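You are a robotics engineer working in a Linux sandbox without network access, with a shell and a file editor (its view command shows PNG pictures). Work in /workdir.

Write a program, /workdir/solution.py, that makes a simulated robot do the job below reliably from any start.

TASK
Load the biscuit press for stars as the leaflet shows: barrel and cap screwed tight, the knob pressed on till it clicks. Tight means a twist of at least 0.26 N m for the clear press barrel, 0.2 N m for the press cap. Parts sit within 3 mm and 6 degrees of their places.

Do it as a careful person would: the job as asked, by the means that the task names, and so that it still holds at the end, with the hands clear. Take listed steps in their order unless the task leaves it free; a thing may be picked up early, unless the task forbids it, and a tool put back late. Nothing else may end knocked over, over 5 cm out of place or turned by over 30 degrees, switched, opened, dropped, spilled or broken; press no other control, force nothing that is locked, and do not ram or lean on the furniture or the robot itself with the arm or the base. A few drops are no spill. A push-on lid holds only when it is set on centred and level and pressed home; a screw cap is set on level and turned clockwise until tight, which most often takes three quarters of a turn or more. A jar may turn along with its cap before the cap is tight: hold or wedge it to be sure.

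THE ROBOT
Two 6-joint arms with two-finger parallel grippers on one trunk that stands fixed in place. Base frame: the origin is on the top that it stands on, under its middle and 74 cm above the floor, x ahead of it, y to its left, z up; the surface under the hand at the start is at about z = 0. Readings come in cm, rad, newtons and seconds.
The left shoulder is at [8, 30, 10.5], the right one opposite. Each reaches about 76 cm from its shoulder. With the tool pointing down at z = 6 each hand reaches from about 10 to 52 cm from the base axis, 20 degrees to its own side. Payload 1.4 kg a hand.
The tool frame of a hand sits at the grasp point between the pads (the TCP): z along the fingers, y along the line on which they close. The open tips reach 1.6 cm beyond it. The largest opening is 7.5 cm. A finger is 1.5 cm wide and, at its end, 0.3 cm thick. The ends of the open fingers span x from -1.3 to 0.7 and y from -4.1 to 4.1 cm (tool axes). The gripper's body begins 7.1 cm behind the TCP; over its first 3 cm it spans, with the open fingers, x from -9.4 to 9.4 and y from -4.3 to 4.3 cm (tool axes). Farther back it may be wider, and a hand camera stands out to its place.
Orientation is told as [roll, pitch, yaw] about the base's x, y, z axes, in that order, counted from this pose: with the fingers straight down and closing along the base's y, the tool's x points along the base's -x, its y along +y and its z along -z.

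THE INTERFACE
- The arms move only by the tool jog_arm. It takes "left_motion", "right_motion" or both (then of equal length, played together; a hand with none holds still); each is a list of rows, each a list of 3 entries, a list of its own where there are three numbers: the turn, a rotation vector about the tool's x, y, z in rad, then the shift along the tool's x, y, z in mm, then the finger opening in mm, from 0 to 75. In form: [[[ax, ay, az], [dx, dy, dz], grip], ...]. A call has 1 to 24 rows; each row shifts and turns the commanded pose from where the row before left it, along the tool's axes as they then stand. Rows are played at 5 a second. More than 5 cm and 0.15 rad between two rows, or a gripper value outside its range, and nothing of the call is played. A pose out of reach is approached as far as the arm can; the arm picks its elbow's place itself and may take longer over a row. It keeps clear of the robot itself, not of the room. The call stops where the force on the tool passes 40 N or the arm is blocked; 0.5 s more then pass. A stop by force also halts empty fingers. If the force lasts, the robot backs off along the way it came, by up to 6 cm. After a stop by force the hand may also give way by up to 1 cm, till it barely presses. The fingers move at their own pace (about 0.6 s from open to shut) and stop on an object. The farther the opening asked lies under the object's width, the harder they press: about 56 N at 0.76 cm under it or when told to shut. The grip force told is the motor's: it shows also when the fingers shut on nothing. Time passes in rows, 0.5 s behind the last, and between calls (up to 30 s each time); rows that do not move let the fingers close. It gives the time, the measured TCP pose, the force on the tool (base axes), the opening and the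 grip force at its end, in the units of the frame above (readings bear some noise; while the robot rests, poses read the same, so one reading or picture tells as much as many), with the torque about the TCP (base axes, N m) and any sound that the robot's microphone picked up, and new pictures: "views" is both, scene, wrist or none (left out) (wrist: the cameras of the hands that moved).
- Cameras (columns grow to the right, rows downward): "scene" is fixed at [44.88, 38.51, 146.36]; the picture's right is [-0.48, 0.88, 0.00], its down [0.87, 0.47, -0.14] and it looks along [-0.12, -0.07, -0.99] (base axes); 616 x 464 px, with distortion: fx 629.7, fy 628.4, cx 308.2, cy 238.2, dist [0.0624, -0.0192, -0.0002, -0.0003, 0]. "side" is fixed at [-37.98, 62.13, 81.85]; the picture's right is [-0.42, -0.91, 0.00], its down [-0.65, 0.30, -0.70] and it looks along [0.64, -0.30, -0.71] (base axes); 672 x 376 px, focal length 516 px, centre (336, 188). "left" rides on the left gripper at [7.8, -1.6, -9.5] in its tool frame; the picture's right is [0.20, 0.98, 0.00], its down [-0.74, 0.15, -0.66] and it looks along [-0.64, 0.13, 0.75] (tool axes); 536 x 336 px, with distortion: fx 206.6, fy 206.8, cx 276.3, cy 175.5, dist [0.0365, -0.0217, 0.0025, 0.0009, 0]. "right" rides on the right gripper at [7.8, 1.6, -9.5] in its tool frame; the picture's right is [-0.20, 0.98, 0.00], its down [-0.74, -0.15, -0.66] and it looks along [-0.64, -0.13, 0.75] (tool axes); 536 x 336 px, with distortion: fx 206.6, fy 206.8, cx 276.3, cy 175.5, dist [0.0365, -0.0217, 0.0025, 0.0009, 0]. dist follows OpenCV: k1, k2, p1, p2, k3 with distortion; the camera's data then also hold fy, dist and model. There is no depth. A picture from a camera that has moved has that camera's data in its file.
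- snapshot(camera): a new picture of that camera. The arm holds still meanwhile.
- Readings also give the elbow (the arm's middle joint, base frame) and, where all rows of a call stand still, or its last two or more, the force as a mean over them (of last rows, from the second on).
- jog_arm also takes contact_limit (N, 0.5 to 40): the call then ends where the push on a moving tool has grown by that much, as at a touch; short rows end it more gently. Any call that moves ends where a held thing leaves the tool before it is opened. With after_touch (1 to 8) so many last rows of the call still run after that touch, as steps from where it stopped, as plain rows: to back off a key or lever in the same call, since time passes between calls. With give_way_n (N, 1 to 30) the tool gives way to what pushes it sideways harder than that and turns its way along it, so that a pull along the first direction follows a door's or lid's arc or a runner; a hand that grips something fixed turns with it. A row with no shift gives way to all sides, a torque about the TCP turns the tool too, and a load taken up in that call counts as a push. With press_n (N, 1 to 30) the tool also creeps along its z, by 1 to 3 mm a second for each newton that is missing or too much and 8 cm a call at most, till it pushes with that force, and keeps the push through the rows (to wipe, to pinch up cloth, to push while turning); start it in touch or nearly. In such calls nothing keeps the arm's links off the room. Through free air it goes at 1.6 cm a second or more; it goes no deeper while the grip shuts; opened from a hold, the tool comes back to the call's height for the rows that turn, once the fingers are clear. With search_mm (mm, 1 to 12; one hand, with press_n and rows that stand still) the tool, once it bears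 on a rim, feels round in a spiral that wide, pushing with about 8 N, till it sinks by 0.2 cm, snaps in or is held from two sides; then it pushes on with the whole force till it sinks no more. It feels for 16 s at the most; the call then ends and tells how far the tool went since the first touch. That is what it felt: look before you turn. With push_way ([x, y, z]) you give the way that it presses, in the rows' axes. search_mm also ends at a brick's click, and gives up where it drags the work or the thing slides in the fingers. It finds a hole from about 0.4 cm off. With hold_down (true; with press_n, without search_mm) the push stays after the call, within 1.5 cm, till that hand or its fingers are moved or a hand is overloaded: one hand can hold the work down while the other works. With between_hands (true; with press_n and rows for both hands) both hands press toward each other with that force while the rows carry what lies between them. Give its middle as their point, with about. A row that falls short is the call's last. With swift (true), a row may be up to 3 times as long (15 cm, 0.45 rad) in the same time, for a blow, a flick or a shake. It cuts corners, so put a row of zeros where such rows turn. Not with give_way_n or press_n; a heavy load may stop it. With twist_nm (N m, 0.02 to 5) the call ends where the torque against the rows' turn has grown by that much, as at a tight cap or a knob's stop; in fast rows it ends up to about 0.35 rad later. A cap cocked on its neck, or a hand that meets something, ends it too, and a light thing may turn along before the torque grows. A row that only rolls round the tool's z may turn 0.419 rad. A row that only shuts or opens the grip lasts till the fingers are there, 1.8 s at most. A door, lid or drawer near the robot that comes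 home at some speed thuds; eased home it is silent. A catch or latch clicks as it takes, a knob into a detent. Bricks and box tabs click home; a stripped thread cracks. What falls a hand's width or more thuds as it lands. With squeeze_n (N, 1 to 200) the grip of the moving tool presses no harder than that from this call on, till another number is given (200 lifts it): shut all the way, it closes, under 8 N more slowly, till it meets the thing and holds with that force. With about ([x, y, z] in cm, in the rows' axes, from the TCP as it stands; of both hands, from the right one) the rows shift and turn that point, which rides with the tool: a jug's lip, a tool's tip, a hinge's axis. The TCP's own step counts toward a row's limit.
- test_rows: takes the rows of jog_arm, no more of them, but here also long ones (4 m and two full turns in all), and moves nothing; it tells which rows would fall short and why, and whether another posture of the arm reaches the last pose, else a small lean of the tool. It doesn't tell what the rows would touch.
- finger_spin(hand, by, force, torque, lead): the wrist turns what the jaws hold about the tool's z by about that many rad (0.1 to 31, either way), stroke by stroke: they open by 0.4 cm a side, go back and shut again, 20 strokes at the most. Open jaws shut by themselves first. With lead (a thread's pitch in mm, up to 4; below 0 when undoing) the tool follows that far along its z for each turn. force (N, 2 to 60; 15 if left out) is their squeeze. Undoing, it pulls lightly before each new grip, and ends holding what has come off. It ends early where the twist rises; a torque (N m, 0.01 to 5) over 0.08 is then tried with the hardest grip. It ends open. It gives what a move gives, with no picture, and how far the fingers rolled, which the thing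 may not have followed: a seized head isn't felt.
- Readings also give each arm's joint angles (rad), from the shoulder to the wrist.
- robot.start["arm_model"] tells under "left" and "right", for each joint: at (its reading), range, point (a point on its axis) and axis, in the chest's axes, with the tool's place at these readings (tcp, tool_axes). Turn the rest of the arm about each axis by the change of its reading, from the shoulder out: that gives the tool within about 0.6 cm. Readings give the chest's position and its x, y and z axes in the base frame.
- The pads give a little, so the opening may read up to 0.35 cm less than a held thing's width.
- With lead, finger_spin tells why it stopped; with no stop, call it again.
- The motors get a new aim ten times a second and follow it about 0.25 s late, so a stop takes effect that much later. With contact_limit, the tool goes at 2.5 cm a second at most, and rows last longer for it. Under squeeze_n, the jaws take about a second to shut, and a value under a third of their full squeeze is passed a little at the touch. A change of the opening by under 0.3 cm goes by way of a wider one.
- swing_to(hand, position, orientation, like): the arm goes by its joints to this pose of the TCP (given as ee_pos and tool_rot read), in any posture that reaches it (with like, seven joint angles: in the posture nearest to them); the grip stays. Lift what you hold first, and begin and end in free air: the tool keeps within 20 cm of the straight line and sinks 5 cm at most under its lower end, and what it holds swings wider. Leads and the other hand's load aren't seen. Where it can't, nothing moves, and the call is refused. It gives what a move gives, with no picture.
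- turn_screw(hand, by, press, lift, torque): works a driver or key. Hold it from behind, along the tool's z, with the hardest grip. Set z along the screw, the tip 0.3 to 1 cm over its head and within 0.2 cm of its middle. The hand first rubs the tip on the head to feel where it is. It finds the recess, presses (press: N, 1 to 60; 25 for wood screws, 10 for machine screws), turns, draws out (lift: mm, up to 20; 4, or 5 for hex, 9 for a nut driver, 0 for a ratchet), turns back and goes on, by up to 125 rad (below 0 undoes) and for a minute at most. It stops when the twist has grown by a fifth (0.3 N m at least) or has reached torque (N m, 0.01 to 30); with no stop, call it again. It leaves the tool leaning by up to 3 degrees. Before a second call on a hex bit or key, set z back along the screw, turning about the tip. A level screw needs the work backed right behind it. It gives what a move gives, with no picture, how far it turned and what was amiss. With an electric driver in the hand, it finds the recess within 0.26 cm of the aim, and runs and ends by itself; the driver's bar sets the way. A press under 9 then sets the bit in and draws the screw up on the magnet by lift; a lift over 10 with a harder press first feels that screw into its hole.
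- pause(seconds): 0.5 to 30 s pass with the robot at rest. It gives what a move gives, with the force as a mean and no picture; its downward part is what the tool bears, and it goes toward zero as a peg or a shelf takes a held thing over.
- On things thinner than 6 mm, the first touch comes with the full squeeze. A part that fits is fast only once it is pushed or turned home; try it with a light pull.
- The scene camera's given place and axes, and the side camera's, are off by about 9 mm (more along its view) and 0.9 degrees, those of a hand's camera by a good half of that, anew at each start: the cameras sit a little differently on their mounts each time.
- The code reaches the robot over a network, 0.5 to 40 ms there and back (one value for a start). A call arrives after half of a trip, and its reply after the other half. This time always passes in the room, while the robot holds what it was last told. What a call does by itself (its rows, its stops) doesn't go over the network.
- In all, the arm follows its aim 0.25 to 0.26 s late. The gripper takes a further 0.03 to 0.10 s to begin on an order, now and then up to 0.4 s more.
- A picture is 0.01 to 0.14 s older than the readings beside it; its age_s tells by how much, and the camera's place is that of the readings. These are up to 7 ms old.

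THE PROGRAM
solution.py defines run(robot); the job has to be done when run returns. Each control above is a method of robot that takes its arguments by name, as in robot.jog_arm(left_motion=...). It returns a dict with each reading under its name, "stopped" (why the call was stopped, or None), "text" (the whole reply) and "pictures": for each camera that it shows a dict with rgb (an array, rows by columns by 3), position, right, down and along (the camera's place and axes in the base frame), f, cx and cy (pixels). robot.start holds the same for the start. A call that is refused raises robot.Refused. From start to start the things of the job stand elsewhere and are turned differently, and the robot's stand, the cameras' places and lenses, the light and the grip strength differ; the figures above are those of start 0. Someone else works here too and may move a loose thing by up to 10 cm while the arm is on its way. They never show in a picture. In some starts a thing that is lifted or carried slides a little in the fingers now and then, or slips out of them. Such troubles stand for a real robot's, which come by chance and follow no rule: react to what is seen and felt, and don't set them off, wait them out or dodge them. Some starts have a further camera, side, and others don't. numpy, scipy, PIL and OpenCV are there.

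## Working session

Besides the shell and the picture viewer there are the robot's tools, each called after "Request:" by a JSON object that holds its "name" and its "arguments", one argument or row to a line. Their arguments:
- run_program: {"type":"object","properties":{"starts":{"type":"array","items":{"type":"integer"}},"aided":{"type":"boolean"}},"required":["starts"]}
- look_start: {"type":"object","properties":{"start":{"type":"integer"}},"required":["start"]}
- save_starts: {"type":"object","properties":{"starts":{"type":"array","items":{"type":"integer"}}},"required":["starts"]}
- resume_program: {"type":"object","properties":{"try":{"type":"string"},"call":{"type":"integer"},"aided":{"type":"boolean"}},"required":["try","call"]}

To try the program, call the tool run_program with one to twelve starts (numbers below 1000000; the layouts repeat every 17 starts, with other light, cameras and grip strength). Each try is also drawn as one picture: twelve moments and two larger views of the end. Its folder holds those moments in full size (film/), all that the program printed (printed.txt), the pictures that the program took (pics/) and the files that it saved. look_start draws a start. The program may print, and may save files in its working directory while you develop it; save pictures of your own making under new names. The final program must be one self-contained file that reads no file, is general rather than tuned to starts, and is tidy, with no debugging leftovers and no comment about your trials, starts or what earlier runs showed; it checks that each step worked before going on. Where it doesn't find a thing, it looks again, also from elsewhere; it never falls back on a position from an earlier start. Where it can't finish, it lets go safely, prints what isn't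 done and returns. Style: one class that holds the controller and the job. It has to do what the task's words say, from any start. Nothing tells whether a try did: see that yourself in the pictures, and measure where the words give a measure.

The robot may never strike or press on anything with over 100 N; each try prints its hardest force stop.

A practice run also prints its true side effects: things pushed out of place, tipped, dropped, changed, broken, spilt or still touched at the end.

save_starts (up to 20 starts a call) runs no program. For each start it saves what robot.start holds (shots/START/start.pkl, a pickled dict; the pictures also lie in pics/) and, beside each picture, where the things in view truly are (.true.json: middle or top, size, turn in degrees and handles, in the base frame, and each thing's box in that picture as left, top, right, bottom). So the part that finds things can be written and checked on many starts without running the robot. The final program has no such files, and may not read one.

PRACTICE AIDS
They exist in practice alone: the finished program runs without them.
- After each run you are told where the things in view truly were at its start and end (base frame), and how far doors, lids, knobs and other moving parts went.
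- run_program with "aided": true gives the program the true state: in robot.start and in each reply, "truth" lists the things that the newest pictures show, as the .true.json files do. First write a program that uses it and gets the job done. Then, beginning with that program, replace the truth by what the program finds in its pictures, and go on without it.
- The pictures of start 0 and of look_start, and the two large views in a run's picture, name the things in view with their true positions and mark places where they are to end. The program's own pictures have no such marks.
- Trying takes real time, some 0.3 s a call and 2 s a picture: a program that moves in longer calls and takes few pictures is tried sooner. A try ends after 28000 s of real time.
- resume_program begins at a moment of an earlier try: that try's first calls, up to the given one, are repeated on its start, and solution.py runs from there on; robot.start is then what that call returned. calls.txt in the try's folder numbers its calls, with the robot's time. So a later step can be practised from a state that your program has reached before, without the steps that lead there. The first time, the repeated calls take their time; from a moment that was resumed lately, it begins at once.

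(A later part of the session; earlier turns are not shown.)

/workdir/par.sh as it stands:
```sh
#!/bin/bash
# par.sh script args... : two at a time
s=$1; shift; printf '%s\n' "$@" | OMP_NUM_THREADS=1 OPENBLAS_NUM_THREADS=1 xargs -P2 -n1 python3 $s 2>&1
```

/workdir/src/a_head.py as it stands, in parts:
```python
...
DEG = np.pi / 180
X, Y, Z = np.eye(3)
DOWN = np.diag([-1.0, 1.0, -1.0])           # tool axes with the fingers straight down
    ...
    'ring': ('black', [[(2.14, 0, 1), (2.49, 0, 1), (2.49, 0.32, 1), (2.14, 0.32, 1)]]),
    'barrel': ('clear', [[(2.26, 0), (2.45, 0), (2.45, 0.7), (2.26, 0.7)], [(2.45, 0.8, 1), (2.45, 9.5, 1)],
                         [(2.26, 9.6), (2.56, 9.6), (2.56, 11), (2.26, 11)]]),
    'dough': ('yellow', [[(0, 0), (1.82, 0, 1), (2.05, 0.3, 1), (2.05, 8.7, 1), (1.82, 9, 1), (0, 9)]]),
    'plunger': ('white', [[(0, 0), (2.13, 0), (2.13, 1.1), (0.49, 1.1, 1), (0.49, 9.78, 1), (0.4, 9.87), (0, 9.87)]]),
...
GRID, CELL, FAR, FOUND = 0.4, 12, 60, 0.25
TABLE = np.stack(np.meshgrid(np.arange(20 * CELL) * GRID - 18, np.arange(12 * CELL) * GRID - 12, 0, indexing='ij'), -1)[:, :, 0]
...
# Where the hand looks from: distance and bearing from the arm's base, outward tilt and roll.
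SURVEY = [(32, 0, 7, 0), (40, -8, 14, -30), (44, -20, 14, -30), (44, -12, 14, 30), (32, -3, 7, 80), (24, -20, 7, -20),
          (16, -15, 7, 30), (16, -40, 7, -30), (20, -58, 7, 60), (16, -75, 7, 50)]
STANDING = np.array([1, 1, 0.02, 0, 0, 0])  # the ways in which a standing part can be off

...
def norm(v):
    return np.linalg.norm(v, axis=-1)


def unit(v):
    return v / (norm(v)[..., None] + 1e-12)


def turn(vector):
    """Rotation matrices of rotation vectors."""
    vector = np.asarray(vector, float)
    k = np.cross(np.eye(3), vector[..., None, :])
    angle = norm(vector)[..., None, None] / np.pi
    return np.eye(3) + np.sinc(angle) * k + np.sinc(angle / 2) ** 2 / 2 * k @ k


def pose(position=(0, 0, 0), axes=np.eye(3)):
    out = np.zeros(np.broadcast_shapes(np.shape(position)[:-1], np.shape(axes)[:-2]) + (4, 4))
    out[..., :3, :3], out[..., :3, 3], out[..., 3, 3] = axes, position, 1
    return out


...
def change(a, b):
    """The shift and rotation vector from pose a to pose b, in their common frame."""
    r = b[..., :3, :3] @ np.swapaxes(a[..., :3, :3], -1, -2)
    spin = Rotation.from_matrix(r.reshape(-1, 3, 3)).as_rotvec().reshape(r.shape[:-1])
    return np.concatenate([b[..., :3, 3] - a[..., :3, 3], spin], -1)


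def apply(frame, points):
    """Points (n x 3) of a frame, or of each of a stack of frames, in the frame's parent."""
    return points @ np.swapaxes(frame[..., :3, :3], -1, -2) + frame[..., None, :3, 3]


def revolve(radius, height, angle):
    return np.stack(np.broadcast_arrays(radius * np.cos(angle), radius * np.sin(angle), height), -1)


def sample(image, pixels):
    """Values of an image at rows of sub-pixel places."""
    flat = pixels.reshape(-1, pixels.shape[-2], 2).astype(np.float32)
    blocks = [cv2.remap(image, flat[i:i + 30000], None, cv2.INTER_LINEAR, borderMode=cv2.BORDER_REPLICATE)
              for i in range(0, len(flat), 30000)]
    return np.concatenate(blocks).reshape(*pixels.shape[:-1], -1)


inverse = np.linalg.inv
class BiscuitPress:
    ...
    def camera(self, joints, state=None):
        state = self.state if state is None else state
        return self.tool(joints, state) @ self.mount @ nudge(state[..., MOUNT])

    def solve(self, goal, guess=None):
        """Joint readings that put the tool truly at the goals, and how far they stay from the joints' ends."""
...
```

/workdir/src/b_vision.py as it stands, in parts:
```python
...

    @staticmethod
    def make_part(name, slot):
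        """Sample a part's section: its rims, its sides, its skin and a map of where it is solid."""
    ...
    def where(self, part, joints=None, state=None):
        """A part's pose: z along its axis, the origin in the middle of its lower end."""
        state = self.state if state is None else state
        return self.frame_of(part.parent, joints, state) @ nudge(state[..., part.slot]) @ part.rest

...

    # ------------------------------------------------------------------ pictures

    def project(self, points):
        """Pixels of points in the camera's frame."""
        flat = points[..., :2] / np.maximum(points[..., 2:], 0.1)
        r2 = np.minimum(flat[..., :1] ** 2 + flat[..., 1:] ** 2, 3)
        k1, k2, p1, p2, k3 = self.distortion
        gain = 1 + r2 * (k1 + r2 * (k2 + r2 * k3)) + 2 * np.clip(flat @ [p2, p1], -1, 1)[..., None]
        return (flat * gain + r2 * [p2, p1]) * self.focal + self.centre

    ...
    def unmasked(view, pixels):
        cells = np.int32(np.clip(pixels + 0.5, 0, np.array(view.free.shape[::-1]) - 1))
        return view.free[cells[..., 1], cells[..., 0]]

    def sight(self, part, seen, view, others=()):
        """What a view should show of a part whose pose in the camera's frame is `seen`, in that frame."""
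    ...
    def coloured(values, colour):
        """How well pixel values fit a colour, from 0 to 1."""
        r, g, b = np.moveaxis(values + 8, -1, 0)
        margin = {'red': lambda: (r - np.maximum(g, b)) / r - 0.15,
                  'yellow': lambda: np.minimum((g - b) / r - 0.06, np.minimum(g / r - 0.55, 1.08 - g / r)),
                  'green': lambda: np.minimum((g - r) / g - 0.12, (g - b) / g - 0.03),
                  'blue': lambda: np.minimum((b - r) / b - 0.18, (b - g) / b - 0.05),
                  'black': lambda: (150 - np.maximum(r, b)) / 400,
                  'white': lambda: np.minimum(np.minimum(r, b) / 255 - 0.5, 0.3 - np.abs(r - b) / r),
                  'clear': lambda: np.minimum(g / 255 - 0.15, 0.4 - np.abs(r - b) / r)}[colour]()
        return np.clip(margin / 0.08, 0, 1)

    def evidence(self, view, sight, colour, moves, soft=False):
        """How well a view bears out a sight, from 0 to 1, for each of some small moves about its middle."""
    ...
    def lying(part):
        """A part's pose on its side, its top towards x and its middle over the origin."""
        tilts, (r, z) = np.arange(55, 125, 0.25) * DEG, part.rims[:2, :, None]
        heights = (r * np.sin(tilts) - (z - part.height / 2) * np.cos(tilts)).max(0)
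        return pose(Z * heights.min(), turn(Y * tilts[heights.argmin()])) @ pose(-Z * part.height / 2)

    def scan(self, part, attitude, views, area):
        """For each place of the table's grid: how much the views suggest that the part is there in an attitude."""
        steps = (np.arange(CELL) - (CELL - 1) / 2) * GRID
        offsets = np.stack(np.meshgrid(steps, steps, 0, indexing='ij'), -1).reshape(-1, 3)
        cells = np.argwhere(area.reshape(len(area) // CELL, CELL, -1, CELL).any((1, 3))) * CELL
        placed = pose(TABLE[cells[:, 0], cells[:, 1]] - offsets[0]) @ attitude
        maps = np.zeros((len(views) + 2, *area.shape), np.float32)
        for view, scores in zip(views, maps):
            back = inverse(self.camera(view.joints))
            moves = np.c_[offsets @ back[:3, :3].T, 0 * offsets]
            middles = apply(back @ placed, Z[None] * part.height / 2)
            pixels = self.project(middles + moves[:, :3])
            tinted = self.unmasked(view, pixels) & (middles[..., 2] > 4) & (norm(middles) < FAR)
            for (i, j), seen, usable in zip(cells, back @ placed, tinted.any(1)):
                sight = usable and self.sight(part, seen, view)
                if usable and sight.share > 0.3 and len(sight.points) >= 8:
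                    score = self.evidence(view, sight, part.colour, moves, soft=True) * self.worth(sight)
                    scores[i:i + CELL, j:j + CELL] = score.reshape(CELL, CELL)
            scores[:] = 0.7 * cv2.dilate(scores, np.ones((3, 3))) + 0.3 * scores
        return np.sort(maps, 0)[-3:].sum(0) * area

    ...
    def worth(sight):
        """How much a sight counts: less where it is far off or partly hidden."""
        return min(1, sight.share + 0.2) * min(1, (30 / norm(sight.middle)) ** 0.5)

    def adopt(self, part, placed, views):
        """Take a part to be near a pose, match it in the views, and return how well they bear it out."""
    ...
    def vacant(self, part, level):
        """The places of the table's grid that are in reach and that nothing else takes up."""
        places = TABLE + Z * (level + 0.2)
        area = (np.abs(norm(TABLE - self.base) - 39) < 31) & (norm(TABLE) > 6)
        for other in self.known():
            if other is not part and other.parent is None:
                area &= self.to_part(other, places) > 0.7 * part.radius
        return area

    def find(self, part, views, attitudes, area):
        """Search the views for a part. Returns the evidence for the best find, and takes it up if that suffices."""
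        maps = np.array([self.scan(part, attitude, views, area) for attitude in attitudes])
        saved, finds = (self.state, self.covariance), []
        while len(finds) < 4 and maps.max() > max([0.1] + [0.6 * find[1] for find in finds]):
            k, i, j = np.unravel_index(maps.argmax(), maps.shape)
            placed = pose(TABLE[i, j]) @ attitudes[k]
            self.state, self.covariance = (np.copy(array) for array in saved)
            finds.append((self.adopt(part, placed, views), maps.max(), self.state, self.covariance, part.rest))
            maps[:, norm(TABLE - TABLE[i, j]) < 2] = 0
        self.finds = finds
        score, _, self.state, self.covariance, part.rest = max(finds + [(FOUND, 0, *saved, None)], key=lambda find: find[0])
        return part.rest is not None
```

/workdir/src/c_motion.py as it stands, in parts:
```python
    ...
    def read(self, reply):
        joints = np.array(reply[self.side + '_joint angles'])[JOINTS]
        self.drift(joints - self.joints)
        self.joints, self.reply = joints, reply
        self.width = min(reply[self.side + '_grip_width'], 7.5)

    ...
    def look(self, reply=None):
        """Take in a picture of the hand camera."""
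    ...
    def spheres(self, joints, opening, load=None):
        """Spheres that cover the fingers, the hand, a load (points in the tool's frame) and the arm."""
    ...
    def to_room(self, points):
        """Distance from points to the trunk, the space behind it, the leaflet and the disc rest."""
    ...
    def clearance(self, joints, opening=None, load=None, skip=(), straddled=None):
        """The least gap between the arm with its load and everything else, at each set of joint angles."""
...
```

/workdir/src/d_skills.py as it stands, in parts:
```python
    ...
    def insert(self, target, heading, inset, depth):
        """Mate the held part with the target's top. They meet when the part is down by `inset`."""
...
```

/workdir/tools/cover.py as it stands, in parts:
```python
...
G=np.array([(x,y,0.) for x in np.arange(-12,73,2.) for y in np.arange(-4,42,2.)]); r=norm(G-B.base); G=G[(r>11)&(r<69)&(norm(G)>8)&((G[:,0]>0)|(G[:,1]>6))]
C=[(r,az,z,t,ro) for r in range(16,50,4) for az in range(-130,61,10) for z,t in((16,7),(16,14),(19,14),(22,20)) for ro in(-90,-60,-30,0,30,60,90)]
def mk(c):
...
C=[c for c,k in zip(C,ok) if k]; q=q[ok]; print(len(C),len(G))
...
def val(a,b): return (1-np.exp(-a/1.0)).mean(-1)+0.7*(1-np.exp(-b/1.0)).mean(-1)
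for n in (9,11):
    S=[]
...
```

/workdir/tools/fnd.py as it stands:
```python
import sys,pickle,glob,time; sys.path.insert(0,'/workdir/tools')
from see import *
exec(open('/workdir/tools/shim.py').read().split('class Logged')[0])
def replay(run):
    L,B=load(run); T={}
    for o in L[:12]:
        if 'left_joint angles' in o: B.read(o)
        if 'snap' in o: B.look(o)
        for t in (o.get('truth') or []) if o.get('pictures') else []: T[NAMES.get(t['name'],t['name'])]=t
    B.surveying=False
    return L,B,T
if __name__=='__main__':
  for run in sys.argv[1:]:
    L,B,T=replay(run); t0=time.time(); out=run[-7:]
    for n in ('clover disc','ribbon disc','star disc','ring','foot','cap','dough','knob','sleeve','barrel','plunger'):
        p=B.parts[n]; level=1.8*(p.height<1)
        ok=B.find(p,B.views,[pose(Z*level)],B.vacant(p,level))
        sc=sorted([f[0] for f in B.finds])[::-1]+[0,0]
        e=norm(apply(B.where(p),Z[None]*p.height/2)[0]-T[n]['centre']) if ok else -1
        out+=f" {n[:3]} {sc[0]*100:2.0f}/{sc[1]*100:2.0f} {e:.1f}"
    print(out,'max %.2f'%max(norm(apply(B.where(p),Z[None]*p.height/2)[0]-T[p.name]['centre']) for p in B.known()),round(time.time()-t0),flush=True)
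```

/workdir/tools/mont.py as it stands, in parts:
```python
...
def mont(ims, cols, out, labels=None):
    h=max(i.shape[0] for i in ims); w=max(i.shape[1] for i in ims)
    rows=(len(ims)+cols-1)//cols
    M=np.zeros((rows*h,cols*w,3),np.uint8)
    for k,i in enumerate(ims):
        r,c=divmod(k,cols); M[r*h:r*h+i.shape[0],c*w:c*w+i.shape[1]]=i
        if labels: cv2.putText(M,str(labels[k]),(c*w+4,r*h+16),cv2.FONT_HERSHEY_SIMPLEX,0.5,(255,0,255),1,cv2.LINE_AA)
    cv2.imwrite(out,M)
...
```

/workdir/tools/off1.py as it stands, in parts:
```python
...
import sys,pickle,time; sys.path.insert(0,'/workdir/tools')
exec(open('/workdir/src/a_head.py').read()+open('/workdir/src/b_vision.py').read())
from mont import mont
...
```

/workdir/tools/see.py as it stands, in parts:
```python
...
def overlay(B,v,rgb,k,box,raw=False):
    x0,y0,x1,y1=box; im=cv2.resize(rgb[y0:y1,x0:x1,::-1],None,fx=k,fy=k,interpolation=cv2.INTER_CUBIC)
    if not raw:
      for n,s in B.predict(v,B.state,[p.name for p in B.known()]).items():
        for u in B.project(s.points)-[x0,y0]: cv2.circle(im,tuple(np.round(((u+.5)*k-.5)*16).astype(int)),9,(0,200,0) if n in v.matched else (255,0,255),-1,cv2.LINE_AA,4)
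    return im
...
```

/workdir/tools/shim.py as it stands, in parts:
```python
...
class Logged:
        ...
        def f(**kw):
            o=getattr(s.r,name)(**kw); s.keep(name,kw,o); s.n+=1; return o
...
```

View /workdir/out/m.png

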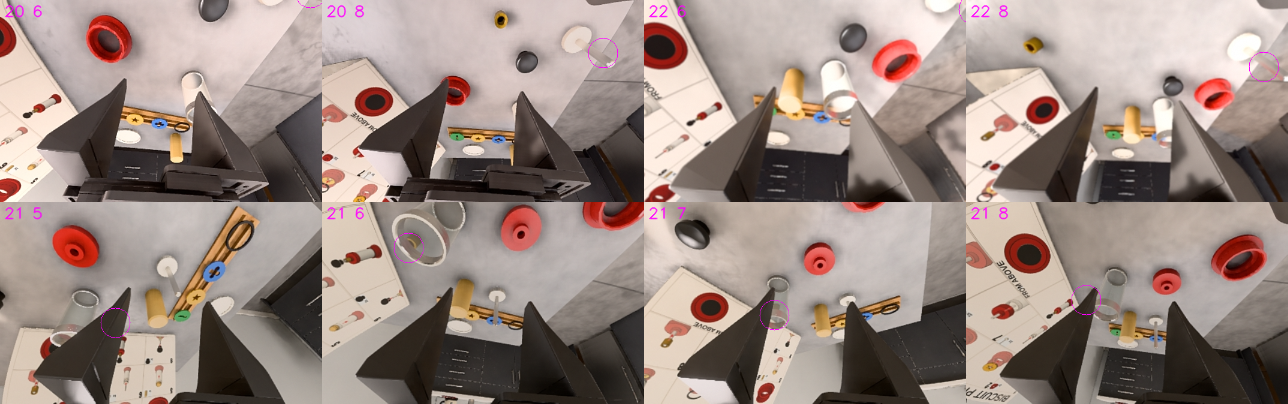

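```bash
cd /workdir; python3 - <<'EOF'
s=open('tools/cover.py').read()
s=s.replace("for r in range(16,50,4) for az in range(-130,61,10) for z,t in((16,7),(16,14),(19,14),(22,20))","for r in range(16,50,4) for az in range(-80,61,10) for z,t in((16.3,7),(16.3,14))")
s=s.replace("for n in (9,11):","for n in (15,):").replace("a/1.0","a/2.0").replace("b/1.0","b/2.0")
s+='''
S=sorted(S,key=lambda i:q[i,0]); import itertools
home=B.joints
def cost(o): p=np.vstack([home,q[o]]); return np.abs(np.diff(p,axis=0)*[1.3,1.3,1.3,1,1,1]).max(1).sum()
rng=np.random.default_rng(0); o=list(S)
for it in range(20000):
    i,j=sorted(rng.integers(0,len(o),2)); n=o[:i]+o[i:j+1][::-1]+o[j+1:]
    if cost(n)<cost(o)+0.3*(1-it/15000)*rng.random(): o=n
print([tuple(C[i][k] for k in(0,1,3,4)) for i in o],cost(o))
for a,b in zip(o,o[1:]):
    p=np.linspace(q[a],q[b],20); c,r=B.spheres(p,7.5); print(B.clearance(p).min().round(1),(c[...,2]-r).min().round(1),(c[...,1]-r+0.6*np.minimum(c[...,2],26)).min().round(1),end=' | ')
'''
open('/tmp/cover2.py','w').write(s)
EOF
python3 /tmp/cover2.py
```

```text
1179 817
[(32, 10, 16.3, 7, 90), (28, 10, 16.3, 7, 90), (36, 0, 16.3, 7, 90), (44, -10, 16.3, 14, 30), (44, -10, 16.3, 14, -30), (44, -20, 16.3, 14, 60), (32, -20, 16.3, 7, -60), (44, -20, 16.3, 14, 30), (36, -30, 16.3, 7, -60), (16, -30, 16.3, 7, -30), (16, -50, 16.3, 7, 60), (16, -60, 16.3, 7, 60), (16, -70, 16.3, 7, 30), (16, -70, 16.3, 7, 60), (16, -70, 16.3, 7, 90)]
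[0.  0.5 2.1 4.4] [0.  0.  1.4 3.4]
0000000     0001111122332232233322332222211     0000000     0000011122222222222222222111100
000000       001112334332332333334443333221     000000       000012234322222223332332211111
00000         12234444333444444444433333222     00000         11133343322323444333332232111
0000           3344454444444444445544443322     0000           2233344433344434444333332111
0000           3455554444455544455555443322     0000           2233343423344333334343433321
0011           3455555555555544555555443322     0000           1232443334344332333554433322
0112           3555555555545544455555443332     0000           1233444434345333434554433321
1122           3555554545544555555544444332     0000           1234443433344444345343333211
11233         23455554445554556554445444332     00001         12244433434344545333433333222
112333       433456544445545466555454444322     000012       323344533334445455434454432211
2233344     5555555655555555567765444443322     0011333     4444545554444354565644444332211
2233333455556676556555555556667766554443222     1113333344455555555554444445556654333322221
2233333445556677655555545667777776554433221     1133333344445567553434444656665555543222211
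2233344445556677765444455667776776544333321     1232233223345567665233443435555454443322211
2233344444556667655444445678776666444333221     1122322222455566644443443445555443444222221
2222233333455566665455554587766545434333221     1122221212344455644444443466444433323332211
222222 33345555665445555567776655543333222      111211 12344444344344444435423232332222221 
         345555555444445676666655443333222               343434333434434444444343333222212 
          4444455544444467665455444333221                 3343333343343345233333333322221  
          4444444444444455654344333332221                 3333223233244333333323322221111  
           333333333334444444333333232211                  333232233333232233222212212111  
          333333323334343433333322222221                  222222211122322222322221111100   
          232222222332333332223222221211                  222212111122222211222211111110   
[(44, -10, 14, -30), (36, -30, 7, -60), (32, -20, 7, -60), (16, -30, 7, -30), (16, -70, 7, 30), (16, -50, 7, 60), (16, -60, 7, 60), (16, -70, 7, 60), (16, -70, 7, 90), (44, -20, 14, 30), (44, -10, 14, 30), (44, -20, 14, 60), (36, 0, 7, 90), (32, 10, 7, 90), (28, 10, 7, 90)] 8.4382377043849
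4.0 14.2 17.3 | 4.0 14.3 17.3 | 4.0 14.3 24.7 | 2.2 14.4 17.2 | 3.8 14.3 17.2 | 4.0 14.3 18.8 | 4.0 14.3 18.0 | 3.8 14.3 18.0 | 3.8 14.2 11.5 | 4.0 14.2 20.1 | 4.0 13.9 20.2 | 4.0 13.9 20.2 | 4.0 14.3 35.0 | 4.0 14.3 38.8 | 
```

```bash
cd /workdir; cat > /tmp/cover3.py <<'EOF'
exec(open('/workdir/tools/cover.py').read().split("C=[(r,az")[0])
C=[(44,-10,14,-30),(36,-30,7,-60),(44,-20,14,30),(44,-8,14,45),(36,0,7,90),(28,10,7,90),(30,5,7,0),(16,30,7,0),(16,5,7,40),(24,-20,7,-20),(16,-25,7,-30),(22,-45,7,10),(16,-50,7,60),(16,-70,7,30),(16,-72,7,90)]
r,az,t,ro=np.array(C,float).T
T=pose(B.base+revolve(r,16.3,az*DEG),turn(Z*az[:,None]*DEG)@turn(-Y*t[:,None]*DEG)@DOWN@turn(Z*ro[:,None]*DEG))
q,room=B.solve(T); print(room.round(2))
for a,b in zip(q,q[1:]):
    p=np.linspace(a,b,20); c,r=B.spheres(p,7.5); print(B.clearance(p).min().round(1),(c[...,2]-r).min().round(1),(c[...,1]-r+0.6*np.minimum(c[...,2],26)).min().round(1),end=' | ')
print()
back=inverse(B.camera(np.vstack([B.joints,q])))
def vis(P):
    X=apply(back,P); return B.unmasked(v,B.project(X))&(X[...,2]>3),norm(X)
lo,d=vis(G); Q=np.mean([vis(G+o)[0] for o in([2,0,1],[-2,0,1],[0,2,1],[0,-2,1])],0)*lo*np.clip((52-d)/22,0,1); a=Q.sum(0)
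for y in np.arange(40,-5,-4): print(''.join((lambda k:f'{min(9,int(a[k][0]))}' if k.any() else ' ')((G[:,0]==x)&(G[:,1]==y)) for x in np.arange(-12,73,2)))
EOF
python3 /tmp/cover3.py
```

```text
[0.06 0.13 0.07 0.1  0.17 0.2  0.16 0.11 0.1  0.18 0.11 0.17 0.09 0.11
 0.06]
4.0 14.2 17.3 | 4.0 14.2 17.3 | 4.0 14.0 20.1 | 4.0 14.0 28.4 | 4.0 14.3 35.0 | 4.0 14.3 37.4 | 2.5 14.7 37.4 | 2.4 14.4 36.0 | 4.0 14.4 26.6 | 4.0 14.4 26.6 | 4.0 14.4 18.7 | 4.0 14.3 18.7 | 3.8 14.3 17.2 | 3.3 14.3 17.2 | 
0000000     1111334446655555432222222221111
00000         13455555665655544444444443221
0000           3456666898887766666565543222
0000           3456677899877777767765543322
00011         23445776788887786666555443221
0111122     4445567767878988878765444332211
1111111223344456655665667888887865443322111
1112222222345556655555566667666554332222111
111222 21224555555454445678766544333322111 
          3344444443443456666554323322221  
           333333222334444444433122122211  
          222223211122333332332210011111   
```

```bash
cd /workdir; python3 - <<'EOF'
import re
p='src/a_head.py'; s=open(p).read()
a=s.index("SURVEY = ["); b=s.index("STANDING =")
s=s[:a]+'''SURVEY = [(44, -10, 14, -30), (36, -30, 7, -60), (44, -20, 14, 30), (44, -8, 14, 45), (36, 0, 7, 90), (28, 10, 7, 90),
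          (30, 5, 7, 0), (16, 30, 7, 0), (16, 5, 7, 40), (24, -20, 7, -20), (16, -25, 7, -30), (22, -45, 7, 10),
          (16, -50, 7, 60), (16, -70, 7, 30), (16, -72, 7, 90)]
'''+s[b:]
open(p,'w').write(s)
p='src/b_vision.py'; s=open(p).read()
s=s.replace("np.minimum(np.minimum(r, b) / 255 - 0.5, 0.3 - np.abs(r - b) / r)","np.minimum(np.minimum(r, b) / 255 - 0.35, 0.3 - np.abs(r - b) / r)")
s+='''
    def find_leaflet(self, views):
        """Fit the leaflet's lower edge and sides. It leans back on the right of the parts, facing them."""
        edges = np.linspace([(-21, 0, 0), (-21, 0, 0), (21, 0, 0)], [(21, 0, 0), (-21, 0, 24), (21, 0, 24)], 14, axis=1)
        random, spread = np.random.default_rng(0), np.array([20, 10, 20 * DEG])
        tries = [38, -2, 0] + random.uniform(-1, 1, (12000, 3)) * spread
        for size in (0.06, 0.04, 0.02, 0.01, 0.005):
            frames = pose(tries * [1, 1, 0], turn(tries[:, 2:] * Z) @ turn(X * 35.5 * DEG))
            scores = np.zeros(len(tries))
            for view in views:
                points = apply(inverse(self.camera(view.joints)) @ frames, edges.reshape(-1, 3)).reshape(-1, *edges.shape)
                pixels = self.project(points.astype(np.float32))
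                dx, dy = np.moveaxis(unit(np.gradient(pixels, axis=2)), -1, 0)
                grain = sample(view.soft, pixels)
                shown = self.unmasked(view, pixels) & (points[..., 2] > 5)
                scores += (shown * (grain[..., 0] * (dy * dy - dx * dx) - grain[..., 1] * 2 * dx * dy)).sum((1, 2))
            best = tries[np.argsort(-scores)[:int(800 * size)]]
            tries = np.vstack([best, best[np.arange(1000) % len(best)] + random.normal(size=(1000, 3)) * size * spread])
        self.leaflet = frames[scores.argmax()]
        return scores.max()
'''
open(p,'w').write(s)
EOF
sed -i "s/('clover disc','ribbon disc','star disc','ring',/('clover disc','ribbon disc','ring','star disc',/" tools/fnd.py
python3 - <<'EOF'
s=open('/workdir/tools/fnd.py').read()
s=s.replace("    print(out,'max","""    t1=time.time(); sc=B.find_leaflet(B.views); t=T['leaflet']; W=pose([*t['centre'][:2],0],turn(Z*(t['yaw']+180)*DEG))@pose([0,9.65,0],turn(X*35.5*DEG)); e=change(W,B.leaflet)
    out+=f" leaf {sc:.0f} {e[0]:.1f} {e[1]:.1f} {e[5]/DEG:.1f} {time.time()-t1:.0f}s"
    print(out,'max""").replace("L[:12]","L[:17]").replace("if 'snap' in o: B.look(o)","if 'snap' in o and o['snap']['side']=='left': B.look(o)")
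open('/workdir/tools/fnd.py','w').write(s)
EOF
./par.sh tools/fnd.py runs/021_*
```

```text
start18 clo 66/66 0.8 rib 71/ 0 0.9 rin 67/ 0 0.5 sta 63/ 0 0.7 foo 62/ 0 0.2 cap 74/ 0 0.4 dou 74/73 0.8 kno 65/37 0.3 sle 74/ 0 0.2 bar 49/ 0 0.2 plu 63/ 0 0.2 leaf 84 1.3 -0.3 -2.4 1s max 0.83 24
start17 clo 67/ 0 0.7 rib 71/ 0 0.5 rin 64/ 0 0.5 sta 73/ 0 0.5 foo 64/ 0 0.5 cap 73/ 0 0.3 dou 73/67 0.2 kno 69/39 0.2 sle 64/ 0 0.1 bar 20/19 -1.0 plu 58/ 0 0.2 leaf 109 0.6 -0.5 1.4 1s max 0.60 25
start20 clo 64/ 0 1.0 rib 67/ 0 1.3 rin 66/ 0 0.3 sta 70/ 0 0.8 foo 64/ 0 0.6 cap 70/ 0 0.6 dou 77/75 0.4 kno 67/38 0.5 sle 65/ 0 0.6 bar 45/ 0 0.1 plu 16/15 -1.0 leaf 92 1.7 -0.5 1.0 1s max 1.02 25
start21 clo 62/ 0 0.6 rib 62/ 0 0.9 rin 54/ 0 0.5 sta 70/ 0 0.6 foo 51/19 0.4 cap 75/ 0 0.2 dou 72/ 0 0.2 kno 71/36 0.2 sle 28/21 0.3 bar 50/ 0 0.1 plu 56/ 0 0.2 leaf 98 0.9 -0.5 0.6 1s max 0.83 27
start22 clo 66/ 0 0.6 rib 72/ 0 0.7 rin 59/ 0 0.5 sta 69/ 0 0.6 foo 55/ 0 0.5 cap 65/ 0 0.2 dou 71/ 0 0.3 kno 65/39 0.2 sle 59/ 0 0.4 bar 44/ 0 0.2 plu 20/19 -1.0 leaf 128 1.9 -0.8 0.1 1s max 0.62 24
start23 clo 65/ 0 0.8 rib 74/ 0 1.0 rin 60/ 0 0.6 sta 67/ 0 0.8 foo 65/ 0 0.3 cap 75/ 0 0.3 dou 78/ 0 0.5 kno 78/35 0.4 sle 72/ 0 0.2 bar 48/ 0 0.2 plu 65/ 0 0.3 leaf 106 1.6 -0.6 -0.3 1s max 0.80 23
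start24 clo 68/ 0 0.6 rib 67/ 0 0.8 rin 67/ 0 0.4 sta 73/ 0 0.6 foo 60/ 0 0.6 cap 73/ 0 0.2 dou 75/74 0.3 kno 64/27 0.2 sle 64/ 0 0.2 bar 45/ 0 0.2 plu 58/ 0 0.2 leaf 91 0.4 -0.7 2.0 1s max 0.55 25
start25 clo 67/ 0 1.1 rib 73/ 0 1.3 rin 64/ 0 0.4 sta 73/ 0 0.9 foo 57/ 0 0.2 cap 62/ 0 0.2 dou 76/ 0 0.2 kno 79/37 0.3 sle 69/ 0 0.1 bar 47/ 0 0.3 plu 62/ 0 0.3 leaf 90 1.8 -0.7 0.7 1s max 1.07 26
start26 clo 67/65 0.9 rib 71/ 0 1.1 rin 55/ 0 0.8 sta 58/ 7 0.9 foo 60/ 0 0.6 cap 72/ 0 0.5 dou 77/ 0 0.4 kno 48/40 0.2 sle 75/ 0 0.5 bar 43/22 0.2 plu 57/ 0 0.4 leaf 97 0.9 -0.9 -0.1 1s max 1.03 27
start27 clo 69/ 0 0.4 rib 72/ 0 1.0 rin 74/ 0 0.3 sta 63/ 0 0.5 foo 59/ 0 0.2 cap 72/ 0 0.2 dou 77/76 0.2 kno 78/ 0 0.2 sle 54/ 0 0.1 bar 45/ 0 0.2 plu 56/ 0 0.4 leaf 89 0.9 -0.5 -0.5 1s max 0.71 28
start28 clo 67/65 0.4 rib 69/ 0 0.7 rin 67/ 0 0.4 sta 75/ 0 0.5 foo 56/ 0 0.3 cap 74/ 0 0.1 dou 76/76 0.4 kno 66/40 0.1 sle 57/ 0 0.5 bar 51/ 0 0.1 plu 59/ 0 0.1 leaf 158 1.1 -0.6 0.1 1s max 0.55 30
start29 clo 63/ 0 0.8 rib 71/ 0 0.9 rin 59/30 0.4 sta 69/ 0 0.7 foo 60/ 0 0.3 cap 74/ 0 0.3 dou 70/ 0 0.2 kno 72/42 0.2 sle 73/ 0 0.2 bar 51/ 0 0.1 plu 64/ 0 0.1 leaf 92 0.4 -0.5 2.2 1s max 0.85 27
```

```bash
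cd /workdir; cat > /tmp/riv.py <<'EOF'
import sys; sys.path.insert(0,'/workdir/tools')
from fnd import *
for run in sys.argv[1:]:
    L,B,T=replay(run)
    for n in ('clover disc','ring','foot','knob','plunger'):
        p=B.parts[n]; level=1.8*(p.height<1)
        ok=B.find(p,B.views,[pose(Z*level)],B.vacant(p,level))
        if n in('knob','plunger'): print(run[-7:],n,T[n]['centre'],T['leaflet']['centre'],[(round(float(f[0]),2),round(float(f[1]),2),f[2][p.slot][:2].round(1).tolist()) for f in B.finds])
EOF
./par.sh /tmp/riv.py runs/021_start{17,20,22,26}
```

```text
start20 knob [21.6, 28.2, 1.7] [44.6, -9.7, 13.3] [(0.66, 1.91, [21.8, 27.8]), (0.34, 1.68, [50.0, 10.8]), (0.22, 1.37, [52.4, 32.3]), (0.35, 1.36, [33.5, -9.0])]
start20 plunger [18.0, 36.5, 5.0] [44.6, -9.7, 13.3] [(0.21, 1.26, [35.1, 30.1]), (0.14, 0.76, [33.3, 32.1])]
start17 knob [20.7, 12.6, 1.7] [27.4, -7.1, 13.3] [(0.71, 2.39, [20.6, 12.7]), (0.37, 1.97, [46.6, 12.6]), (0.35, 1.78, [15.0, -0.9])]
start17 plunger [27.8, 16.4, 5.0] [27.4, -7.1, 13.3] [(0.58, 1.89, [27.8, 16.4])]
start22 knob [26.3, 27.6, 1.7] [45.1, -7.1, 13.3] [(0.66, 2.29, [26.5, 27.5]), (0.36, 1.8, [46.0, 13.4]), (0.34, 1.39, [33.6, -4.4])]
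start22 plunger [18.9, 38.1, 5.0] [45.1, -7.1, 13.3] [(0.2, 1.18, [33.0, 26.8]), (0.19, 0.92, [64.8, 2.0]), (0.21, 0.9, [25.4, -1.0]), (0.18, 0.78, [28.4, -1.6])]
start26 knob [3.8, 10.9, 1.7] [42.8, -7.3, 13.3] [(0.37, 1.8, [52.8, 10.3]), (0.53, 1.58, [3.7, 10.4]), (0.23, 1.43, [33.0, -2.1])]
start26 plunger [32.6, 11.1, 5.0] [42.8, -7.3, 13.3] [(0.56, 1.88, [32.9, 10.6])]
```

```bash
cd /workdir; sed -i "s/(150 - np.maximum(r, b)) \/ 400/(150 - values.max(-1)) \/ 400/" src/b_vision.py; cat > /tmp/ly.py <<'EOF'
import sys; sys.path.insert(0,'/workdir/tools')
from fnd import *
L,B,T=replay('runs/021_start17')
for n in ('clover disc','ring','foot','knob','sleeve'):
    p=B.parts[n]; level=1.8*(p.height<1); B.find(p,B.views,[pose(Z*level)],B.vacant(p,level))
p=B.parts['barrel']; t0=time.time()
print(T['barrel'])
B.find(p,B.views,[pose(axes=turn(Z*a))@B.lying(p) for a in np.arange(24)*15*DEG],B.vacant(p,0)); print(time.time()-t0)
print([(round(float(f[0]),2),round(float(f[1]),2),f[2][p.slot].round(2).tolist(),f[4][:3,2]) for f in B.finds])
W=B.where(p); print(W)
F=W@pose(Z*11,turn(Y*np.pi))
s=B.state.copy(),B.covariance.copy()
for A in (W,F):
    B.state,B.covariance=s[0].copy(),s[1].copy(); print(B.adopt(p,A,B.views),[(i,round(v.shown['barrel'].score,2)) for i,v in enumerate(B.views) if 'barrel' in v.shown])
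ims=[]
for v,o in zip(B.views,[o for o in L if 'snap' in o]):
    P=apply(inverse(B.camera(v.joints)),np.array([T['barrel']['centre']])); u=B.project(P)[0].astype(int)
    if P[0,2]>2 and 0<u[0]<536 and 0<u[1]<260:
        box=(max(u[0]-70,0),max(u[1]-60,0),u[0]+70,u[1]+60); v.matched=['barrel']
        ims+=[overlay(B,v,o['pictures']['left']['rgb'],3,box,r) for r in(1,0)]
mont(ims,4,'out/m.png')
EOF
python3 /tmp/ly.py
```

```text
{'name': 'clear press barrel', 'centre': [-5.9, 12.7, 2.5], 'size': [5.2, 5.2, 11.0], 'yaw': 130.0, 'tilt': 90, 'foot_top_z': [-0.6, 5.6]}
121.56190824508667
[(0.16, 0.91, [34.0, 35.6, 2.52, 0.0, 0.0, 0.0], array([-0.71, -0.71,  0.01])), (0.14, 0.9, [37.35, 22.08, 2.52, 0.0, 0.0, -0.07], array([0.  , 1.  , 0.01])), (0.17, 0.87, [43.6, 16.0, 2.52, 0.0, 0.0, 0.0], array([-0.71,  0.71,  0.01])), (0.17, 0.86, [16.0, 3.2, 2.52, 0.0, 0.0, 0.0], array([0.26, 0.97, 0.01]))]Traceback (most recent call last):
  File "/tmp/ly.py", line 10, in <module>
    W=B.where(p); print(W)
  File "<string>", line 275, in where
ValueError: matmul: Input operand 1 does not have enough dimensions (has 0, gufunc core with signature (n?,k),(k,m?)->(n?,m?) requires 1)
```

View /workdir/out/m.png

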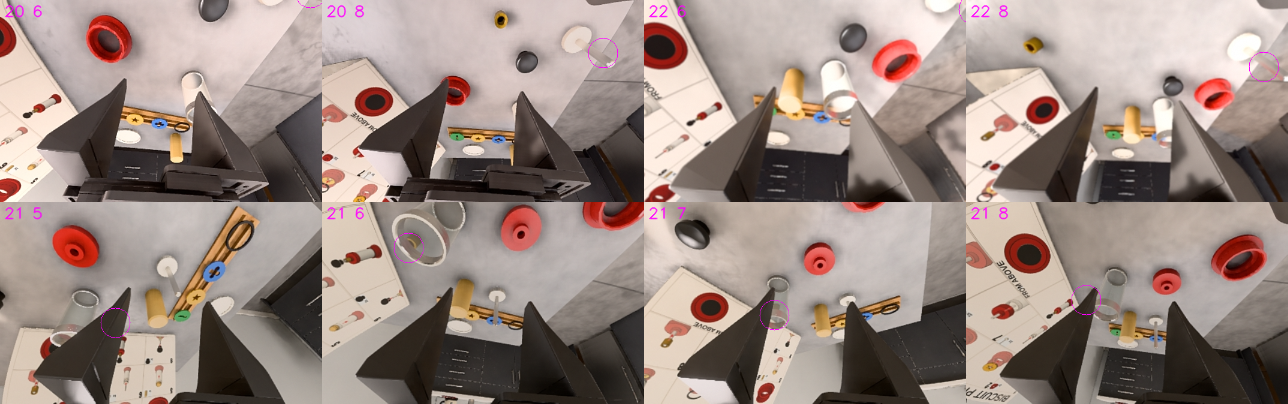

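```bash
cd /workdir; cat > /tmp/ly2.py <<'EOF'
import sys; sys.path.insert(0,'/workdir/tools')
from fnd import *
L,B,T=replay('runs/021_start17')
for n in ('clover disc','ring','foot','knob','sleeve'):
    p=B.parts[n]; level=1.8*(p.height<1); B.find(p,B.views,[pose(Z*level)],B.vacant(p,level))
p=B.parts['barrel']; c=np.array(T['barrel']['centre'])
s=B.state.copy(),B.covariance.copy(); R=[]
for a in range(0,360,10):
    B.state,B.covariance=s[0].copy(),s[1].copy(); R.append((round(B.adopt(p,pose(c*[1,1,0],turn(Z*a*DEG))@B.lying(p),B.views),2),a))
print(sorted(R)[::-1][:6]); a=max(R)[1]
B.state,B.covariance=s[0].copy(),s[1].copy(); B.adopt(p,pose(c*[1,1,0],turn(Z*a*DEG))@B.lying(p),B.views);print([(i,round(v.shown['barrel'].score,2),round(v.shown['barrel'].share,2)) for i,v in enumerate(B.views) if 'barrel' in v.shown])
ims=[]
for v,o in zip(B.views,[o for o in L if 'snap' in o]):
    P=apply(inverse(B.camera(v.joints)),np.array([T['barrel']['centre']])); u=B.project(P)[0].astype(int)
    if P[0,2]>2 and 0<u[0]<536 and 0<u[1]<260:
        box=(max(u[0]-70,0),max(u[1]-60,0),u[0]+70,u[1]+60); v.matched=['barrel']
        ims+=[overlay(B,v,o['pictures']['left']['rgb'],2.3,box,r) for r in(1,0)]
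mont(ims,4,'out/m.png')
EOF
python3 /tmp/ly2.py
```

```text
[(np.float64(0.32), 230), (np.float64(0.32), 210), (np.float64(0.29), 40), (np.float64(0.28), 220), (np.float64(0.28), 50), (np.float64(0.26), 30)]
[(9, np.float64(0.38), np.float64(1.0)), (10, np.float64(0.32), np.float64(0.82))]
```

View /workdir/out/m.png

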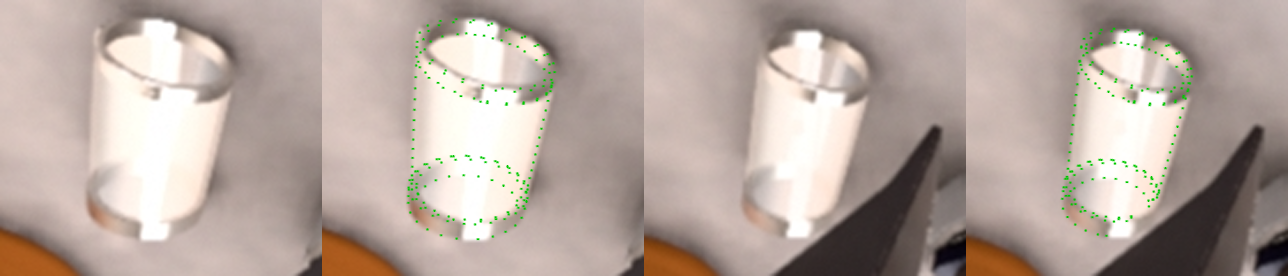

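```bash
cd /workdir; python3 - <<'EOF'
p='src/a_head.py'; s=open(p).read()
a=s.index("    'barrel': ('clear'"); b=s.index("    'dough': ('yellow'")
s=s[:a]+'''    'barrel': ('clear', [[(2.26, 0), (2.45, 0), (2.45, 0.7), (2.45, 9.6), (2.56, 9.6), (2.56, 11), (2.26, 11), (2.26, 9.6),
                          (2.26, 0.7)]]),
'''+s[b:]
open(p,'w').write(s)
p='src/b_vision.py'; s=open(p).read()
a=s.index("        maps = np.zeros((len(views) + 2"); b=s.index("    @staticmethod\n    def worth")
s=s[:a]+'''        total = np.zeros(area.shape)
        for view in views:
            back = inverse(self.camera(view.joints))
            moves = np.c_[offsets @ back[:3, :3].T, 0 * offsets]
            middles = apply(back @ placed, Z[None] * part.height / 2) + moves[:, :3]
            shown = self.unmasked(view, self.project(middles)) & (middles[..., 2] > 4) & (norm(middles) < FAR)
            scores, worths = np.zeros((2, *area.shape), np.float32)
            for k in np.flatnonzero(shown.any(1)):
                sight, (i, j) = self.sight(part, back @ placed[k], view), cells[k]
                if sight.share > 0.3 and len(sight.points) >= 8:
                    scores[i:i + CELL, j:j + CELL].flat = self.evidence(view, sight, part.colour, moves, soft=True)
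                    worths[i:i + CELL, j:j + CELL].flat = self.worth(sight) * shown[k]
            total += worths * (0.7 * cv2.dilate(scores, np.ones((3, 3))) + 0.3 * scores - 0.22)
        return total * area

'''+s[b:]
s=s.replace("while len(finds) < 4 and maps.max() > max([0.1] + [0.6 * find[1] for find in finds]):","while len(finds) < 6 and maps.max() > max([0.02] + [0.4 * find[1] for find in finds if find[0] > FOUND]):")
s=s.replace("area = (np.abs(norm(TABLE - self.base) - 39) < 31) & (norm(TABLE) > 6)","area = (np.abs(norm(TABLE - self.base) - 39) < 31) & (self.to_room(TABLE + 2 * Z) > 0)")
open(p,'w').write(s)
s=open('/workdir/tools/fnd.py').read()
s=s.replace("p=B.parts[n]; level=1.8*(p.height<1)\n","p=B.parts[n]; level=1.8*(p.height<1)\n        if n=='foot': B.find_leaflet(B.views)\n")
s=s.replace("sc=sorted([f[0] for f in B.finds])[::-1]+[0,0]","fs=sorted(B.finds,key=lambda f:-f[0]); sc=[f[0] for f in fs if f is fs[0] or norm(f[2][p.slot]-fs[0][2][p.slot])>1]+[0,0]")
a=s.index("    t1=time"); b=s.index("    print(out,'max"); s=s[:a]+s[b:]
open('/workdir/tools/fnd.py','w').write(s)
EOF
./par.sh tools/fnd.py runs/021_*; python3 /tmp/ly.py
```

```text
start18 clo 68/ 0 0.8 rib 70/ 0 1.0 rin 69/ 0 0.4 sta 63/ 0 0.8 foo 63/ 0 0.3 cap 76/ 0 0.6 dou 75/ 0 0.8 kno 69/18 0.2 sle 74/ 0 0.2 bar 56/ 0 0.2 plu 62/ 0 0.2 max 0.74 26
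start17 clo 67/ 0 0.7 rib 71/ 0 0.5 rin 66/ 0 0.5 sta 72/ 0 0.5 foo 65/ 0 0.5 cap 73/ 0 0.3 dou 68/ 0 0.1 kno 72/ 0 0.1 sle 64/ 0 0.2 bar 18/15 -1.0 plu 58/ 0 0.1 max 0.52 27
start20 clo 64/ 0 1.0 rib 67/ 0 1.3 rin 65/ 0 0.4 sta 70/ 0 0.8 foo 63/ 0 0.5 cap 70/ 0 0.5 dou 77/ 0 0.4 kno 70/16 0.4 sle 65/ 0 0.5 bar 54/ 0 0.1 plu 51/16 0.4 max 1.03 22
start21 clo 63/ 0 0.7 rib 60/ 0 0.8 rin 62/ 0 0.2 sta 69/ 0 0.5 foo 55/17 0.4 cap 74/ 0 0.2 dou 73/ 0 0.2 kno 72/23 0.3 sle 28/ 0 0.3 bar 54/ 0 0.1 plu 59/ 0 0.2 max 0.71 23
start22 clo 66/ 0 0.6 rib 72/ 0 0.7 rin 65/ 0 0.5 sta 69/ 0 0.6 foo 55/ 0 0.5 cap 65/ 0 0.2 dou 71/ 0 0.3 kno 69/ 0 0.2 sle 60/ 0 0.5 bar 53/ 0 0.2 plu 38/22 0.2 max 0.64 23
start23 clo 66/ 0 0.8 rib 74/ 0 1.1 rin 61/ 0 0.6 sta 67/28 0.9 foo 66/ 0 0.3 cap 75/ 0 0.4 dou 79/ 0 0.6 kno 81/ 0 0.5 sle 72/ 0 0.4 bar 50/ 0 0.2 plu 66/ 0 0.5 max 0.93 23
start24 clo 66/ 0 0.6 rib 66/ 0 0.8 rin 67/ 0 0.3 sta 72/ 0 0.5 foo 60/ 0 0.6 cap 72/ 0 0.2 dou 75/ 0 0.3 kno 66/22 0.2 sle 65/ 0 0.2 bar 48/ 0 0.2 plu 58/ 0 0.1 max 0.55 24
start25 clo 67/ 0 1.1 rib 74/ 0 1.3 rin 64/32 0.5 sta 73/ 0 0.9 foo 57/ 0 0.3 cap 61/ 0 0.3 dou 76/ 0 0.2 kno 80/22 0.4 sle 70/ 0 0.2 bar 54/ 0 0.4 plu 63/ 0 0.4 max 1.14 23
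start26 clo 67/ 0 1.0 rib 71/ 0 1.2 rin 59/ 0 0.9 sta 58/ 0 0.9 foo 60/ 0 0.6 cap 71/ 0 0.5 dou 78/ 0 0.4 kno 49/19 0.3 sle 74/ 0 0.6 bar 45/ 0 0.2 plu 57/ 0 0.5 max 1.08 23
start27 clo 68/ 0 0.5 rib 70/ 0 1.1 rin 76/ 0 0.4 sta 64/ 0 0.6 foo 58/ 0 0.3 cap 72/ 0 0.3 dou 78/ 0 0.3 kno 80/20 0.2 sle 55/ 0 0.3 bar 43/ 0 0.3 plu 57/ 0 0.6 max 0.84 25
start28 clo 67/ 0 0.3 rib 69/ 0 0.7 rin 68/ 0 0.4 sta 74/ 0 0.5 foo 56/ 0 0.3 cap 74/ 0 0.1 dou 77/ 0 0.3 kno 73/21 0.1 sle 57/ 0 0.5 bar 62/ 0 0.1 plu 59/ 0 0.1 max 0.51 28
start29 clo 63/ 0 0.8 rib 71/ 0 0.9 rin 60/ 0 0.4 sta 69/ 0 0.7 foo 60/ 0 0.3 cap 74/ 0 0.3 dou 69/ 0 0.3 kno 73/14 0.2 sle 73/ 0 0.3 bar 51/ 0 0.0 plu 65/ 0 0.1 max 0.87 28
{'name': 'clear press barrel', 'centre': [-5.9, 12.7, 2.5], 'size': [5.2, 5.2, 11.0], 'yaw': 130.0, 'tilt': 90, 'foot_top_z': [-0.6, 5.6]}
97.19349479675293
[(0.22, 0.45, [43.15, 0.21, 2.52, 0.0, 0.0, -0.07], array([1.  , 0.  , 0.01])), (0.2, 0.38, [47.89, -4.2, 2.52, 0.0, 0.0, -0.24], array([ 0.5 , -0.87,  0.01])), (0.33, 0.33, [-5.54, 13.4, 2.52, 0.0, 0.0, -0.13], array([0.71, 0.71, 0.01])), (0.16, 0.31, [53.2, 36.0, 2.52, 0.0, 0.0, 0.0], array([-0.97, -0.26,  0.01])), (0.13, 0.3, [58.4, 13.2, 2.52, 0.0, 0.0, 0.0], array([-0.97,  0.26,  0.01])), (0.15, 0.29, [7.81, -1.98, 2.52, 0.0, 0.0, -0.09], array([0.26, 0.97, 0.01]))]
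[[ 0.01 -0.61  0.79 -9.89]
 [ 0.01  0.79  0.61 10.04]
 [-1.    0.    0.01  2.45]
 [ 0.    0.    0.    1.  ]]
0.3158088031586357 [(0, np.float64(0.23)), (1, np.float64(0.21)), (2, np.float64(0.09)), (3, np.float64(0.1)), (4, np.float64(0.12)), (5, np.float64(0.11)), (6, np.float64(0.2)), (7, np.float64(0.13)), (9, np.float64(0.37)), (10, np.float64(0.33))]
0.40480330136244697 [(0, np.float64(0.23)), (1, np.float64(0.21)), (2, np.float64(0.09)), (3, np.float64(0.1)), (4, np.float64(0.12)), (5, np.float64(0.11)), (6, np.float64(0.2)), (7, np.float64(0.13)), (9, np.float64(0.46)), (10, np.float64(0.44))]
```

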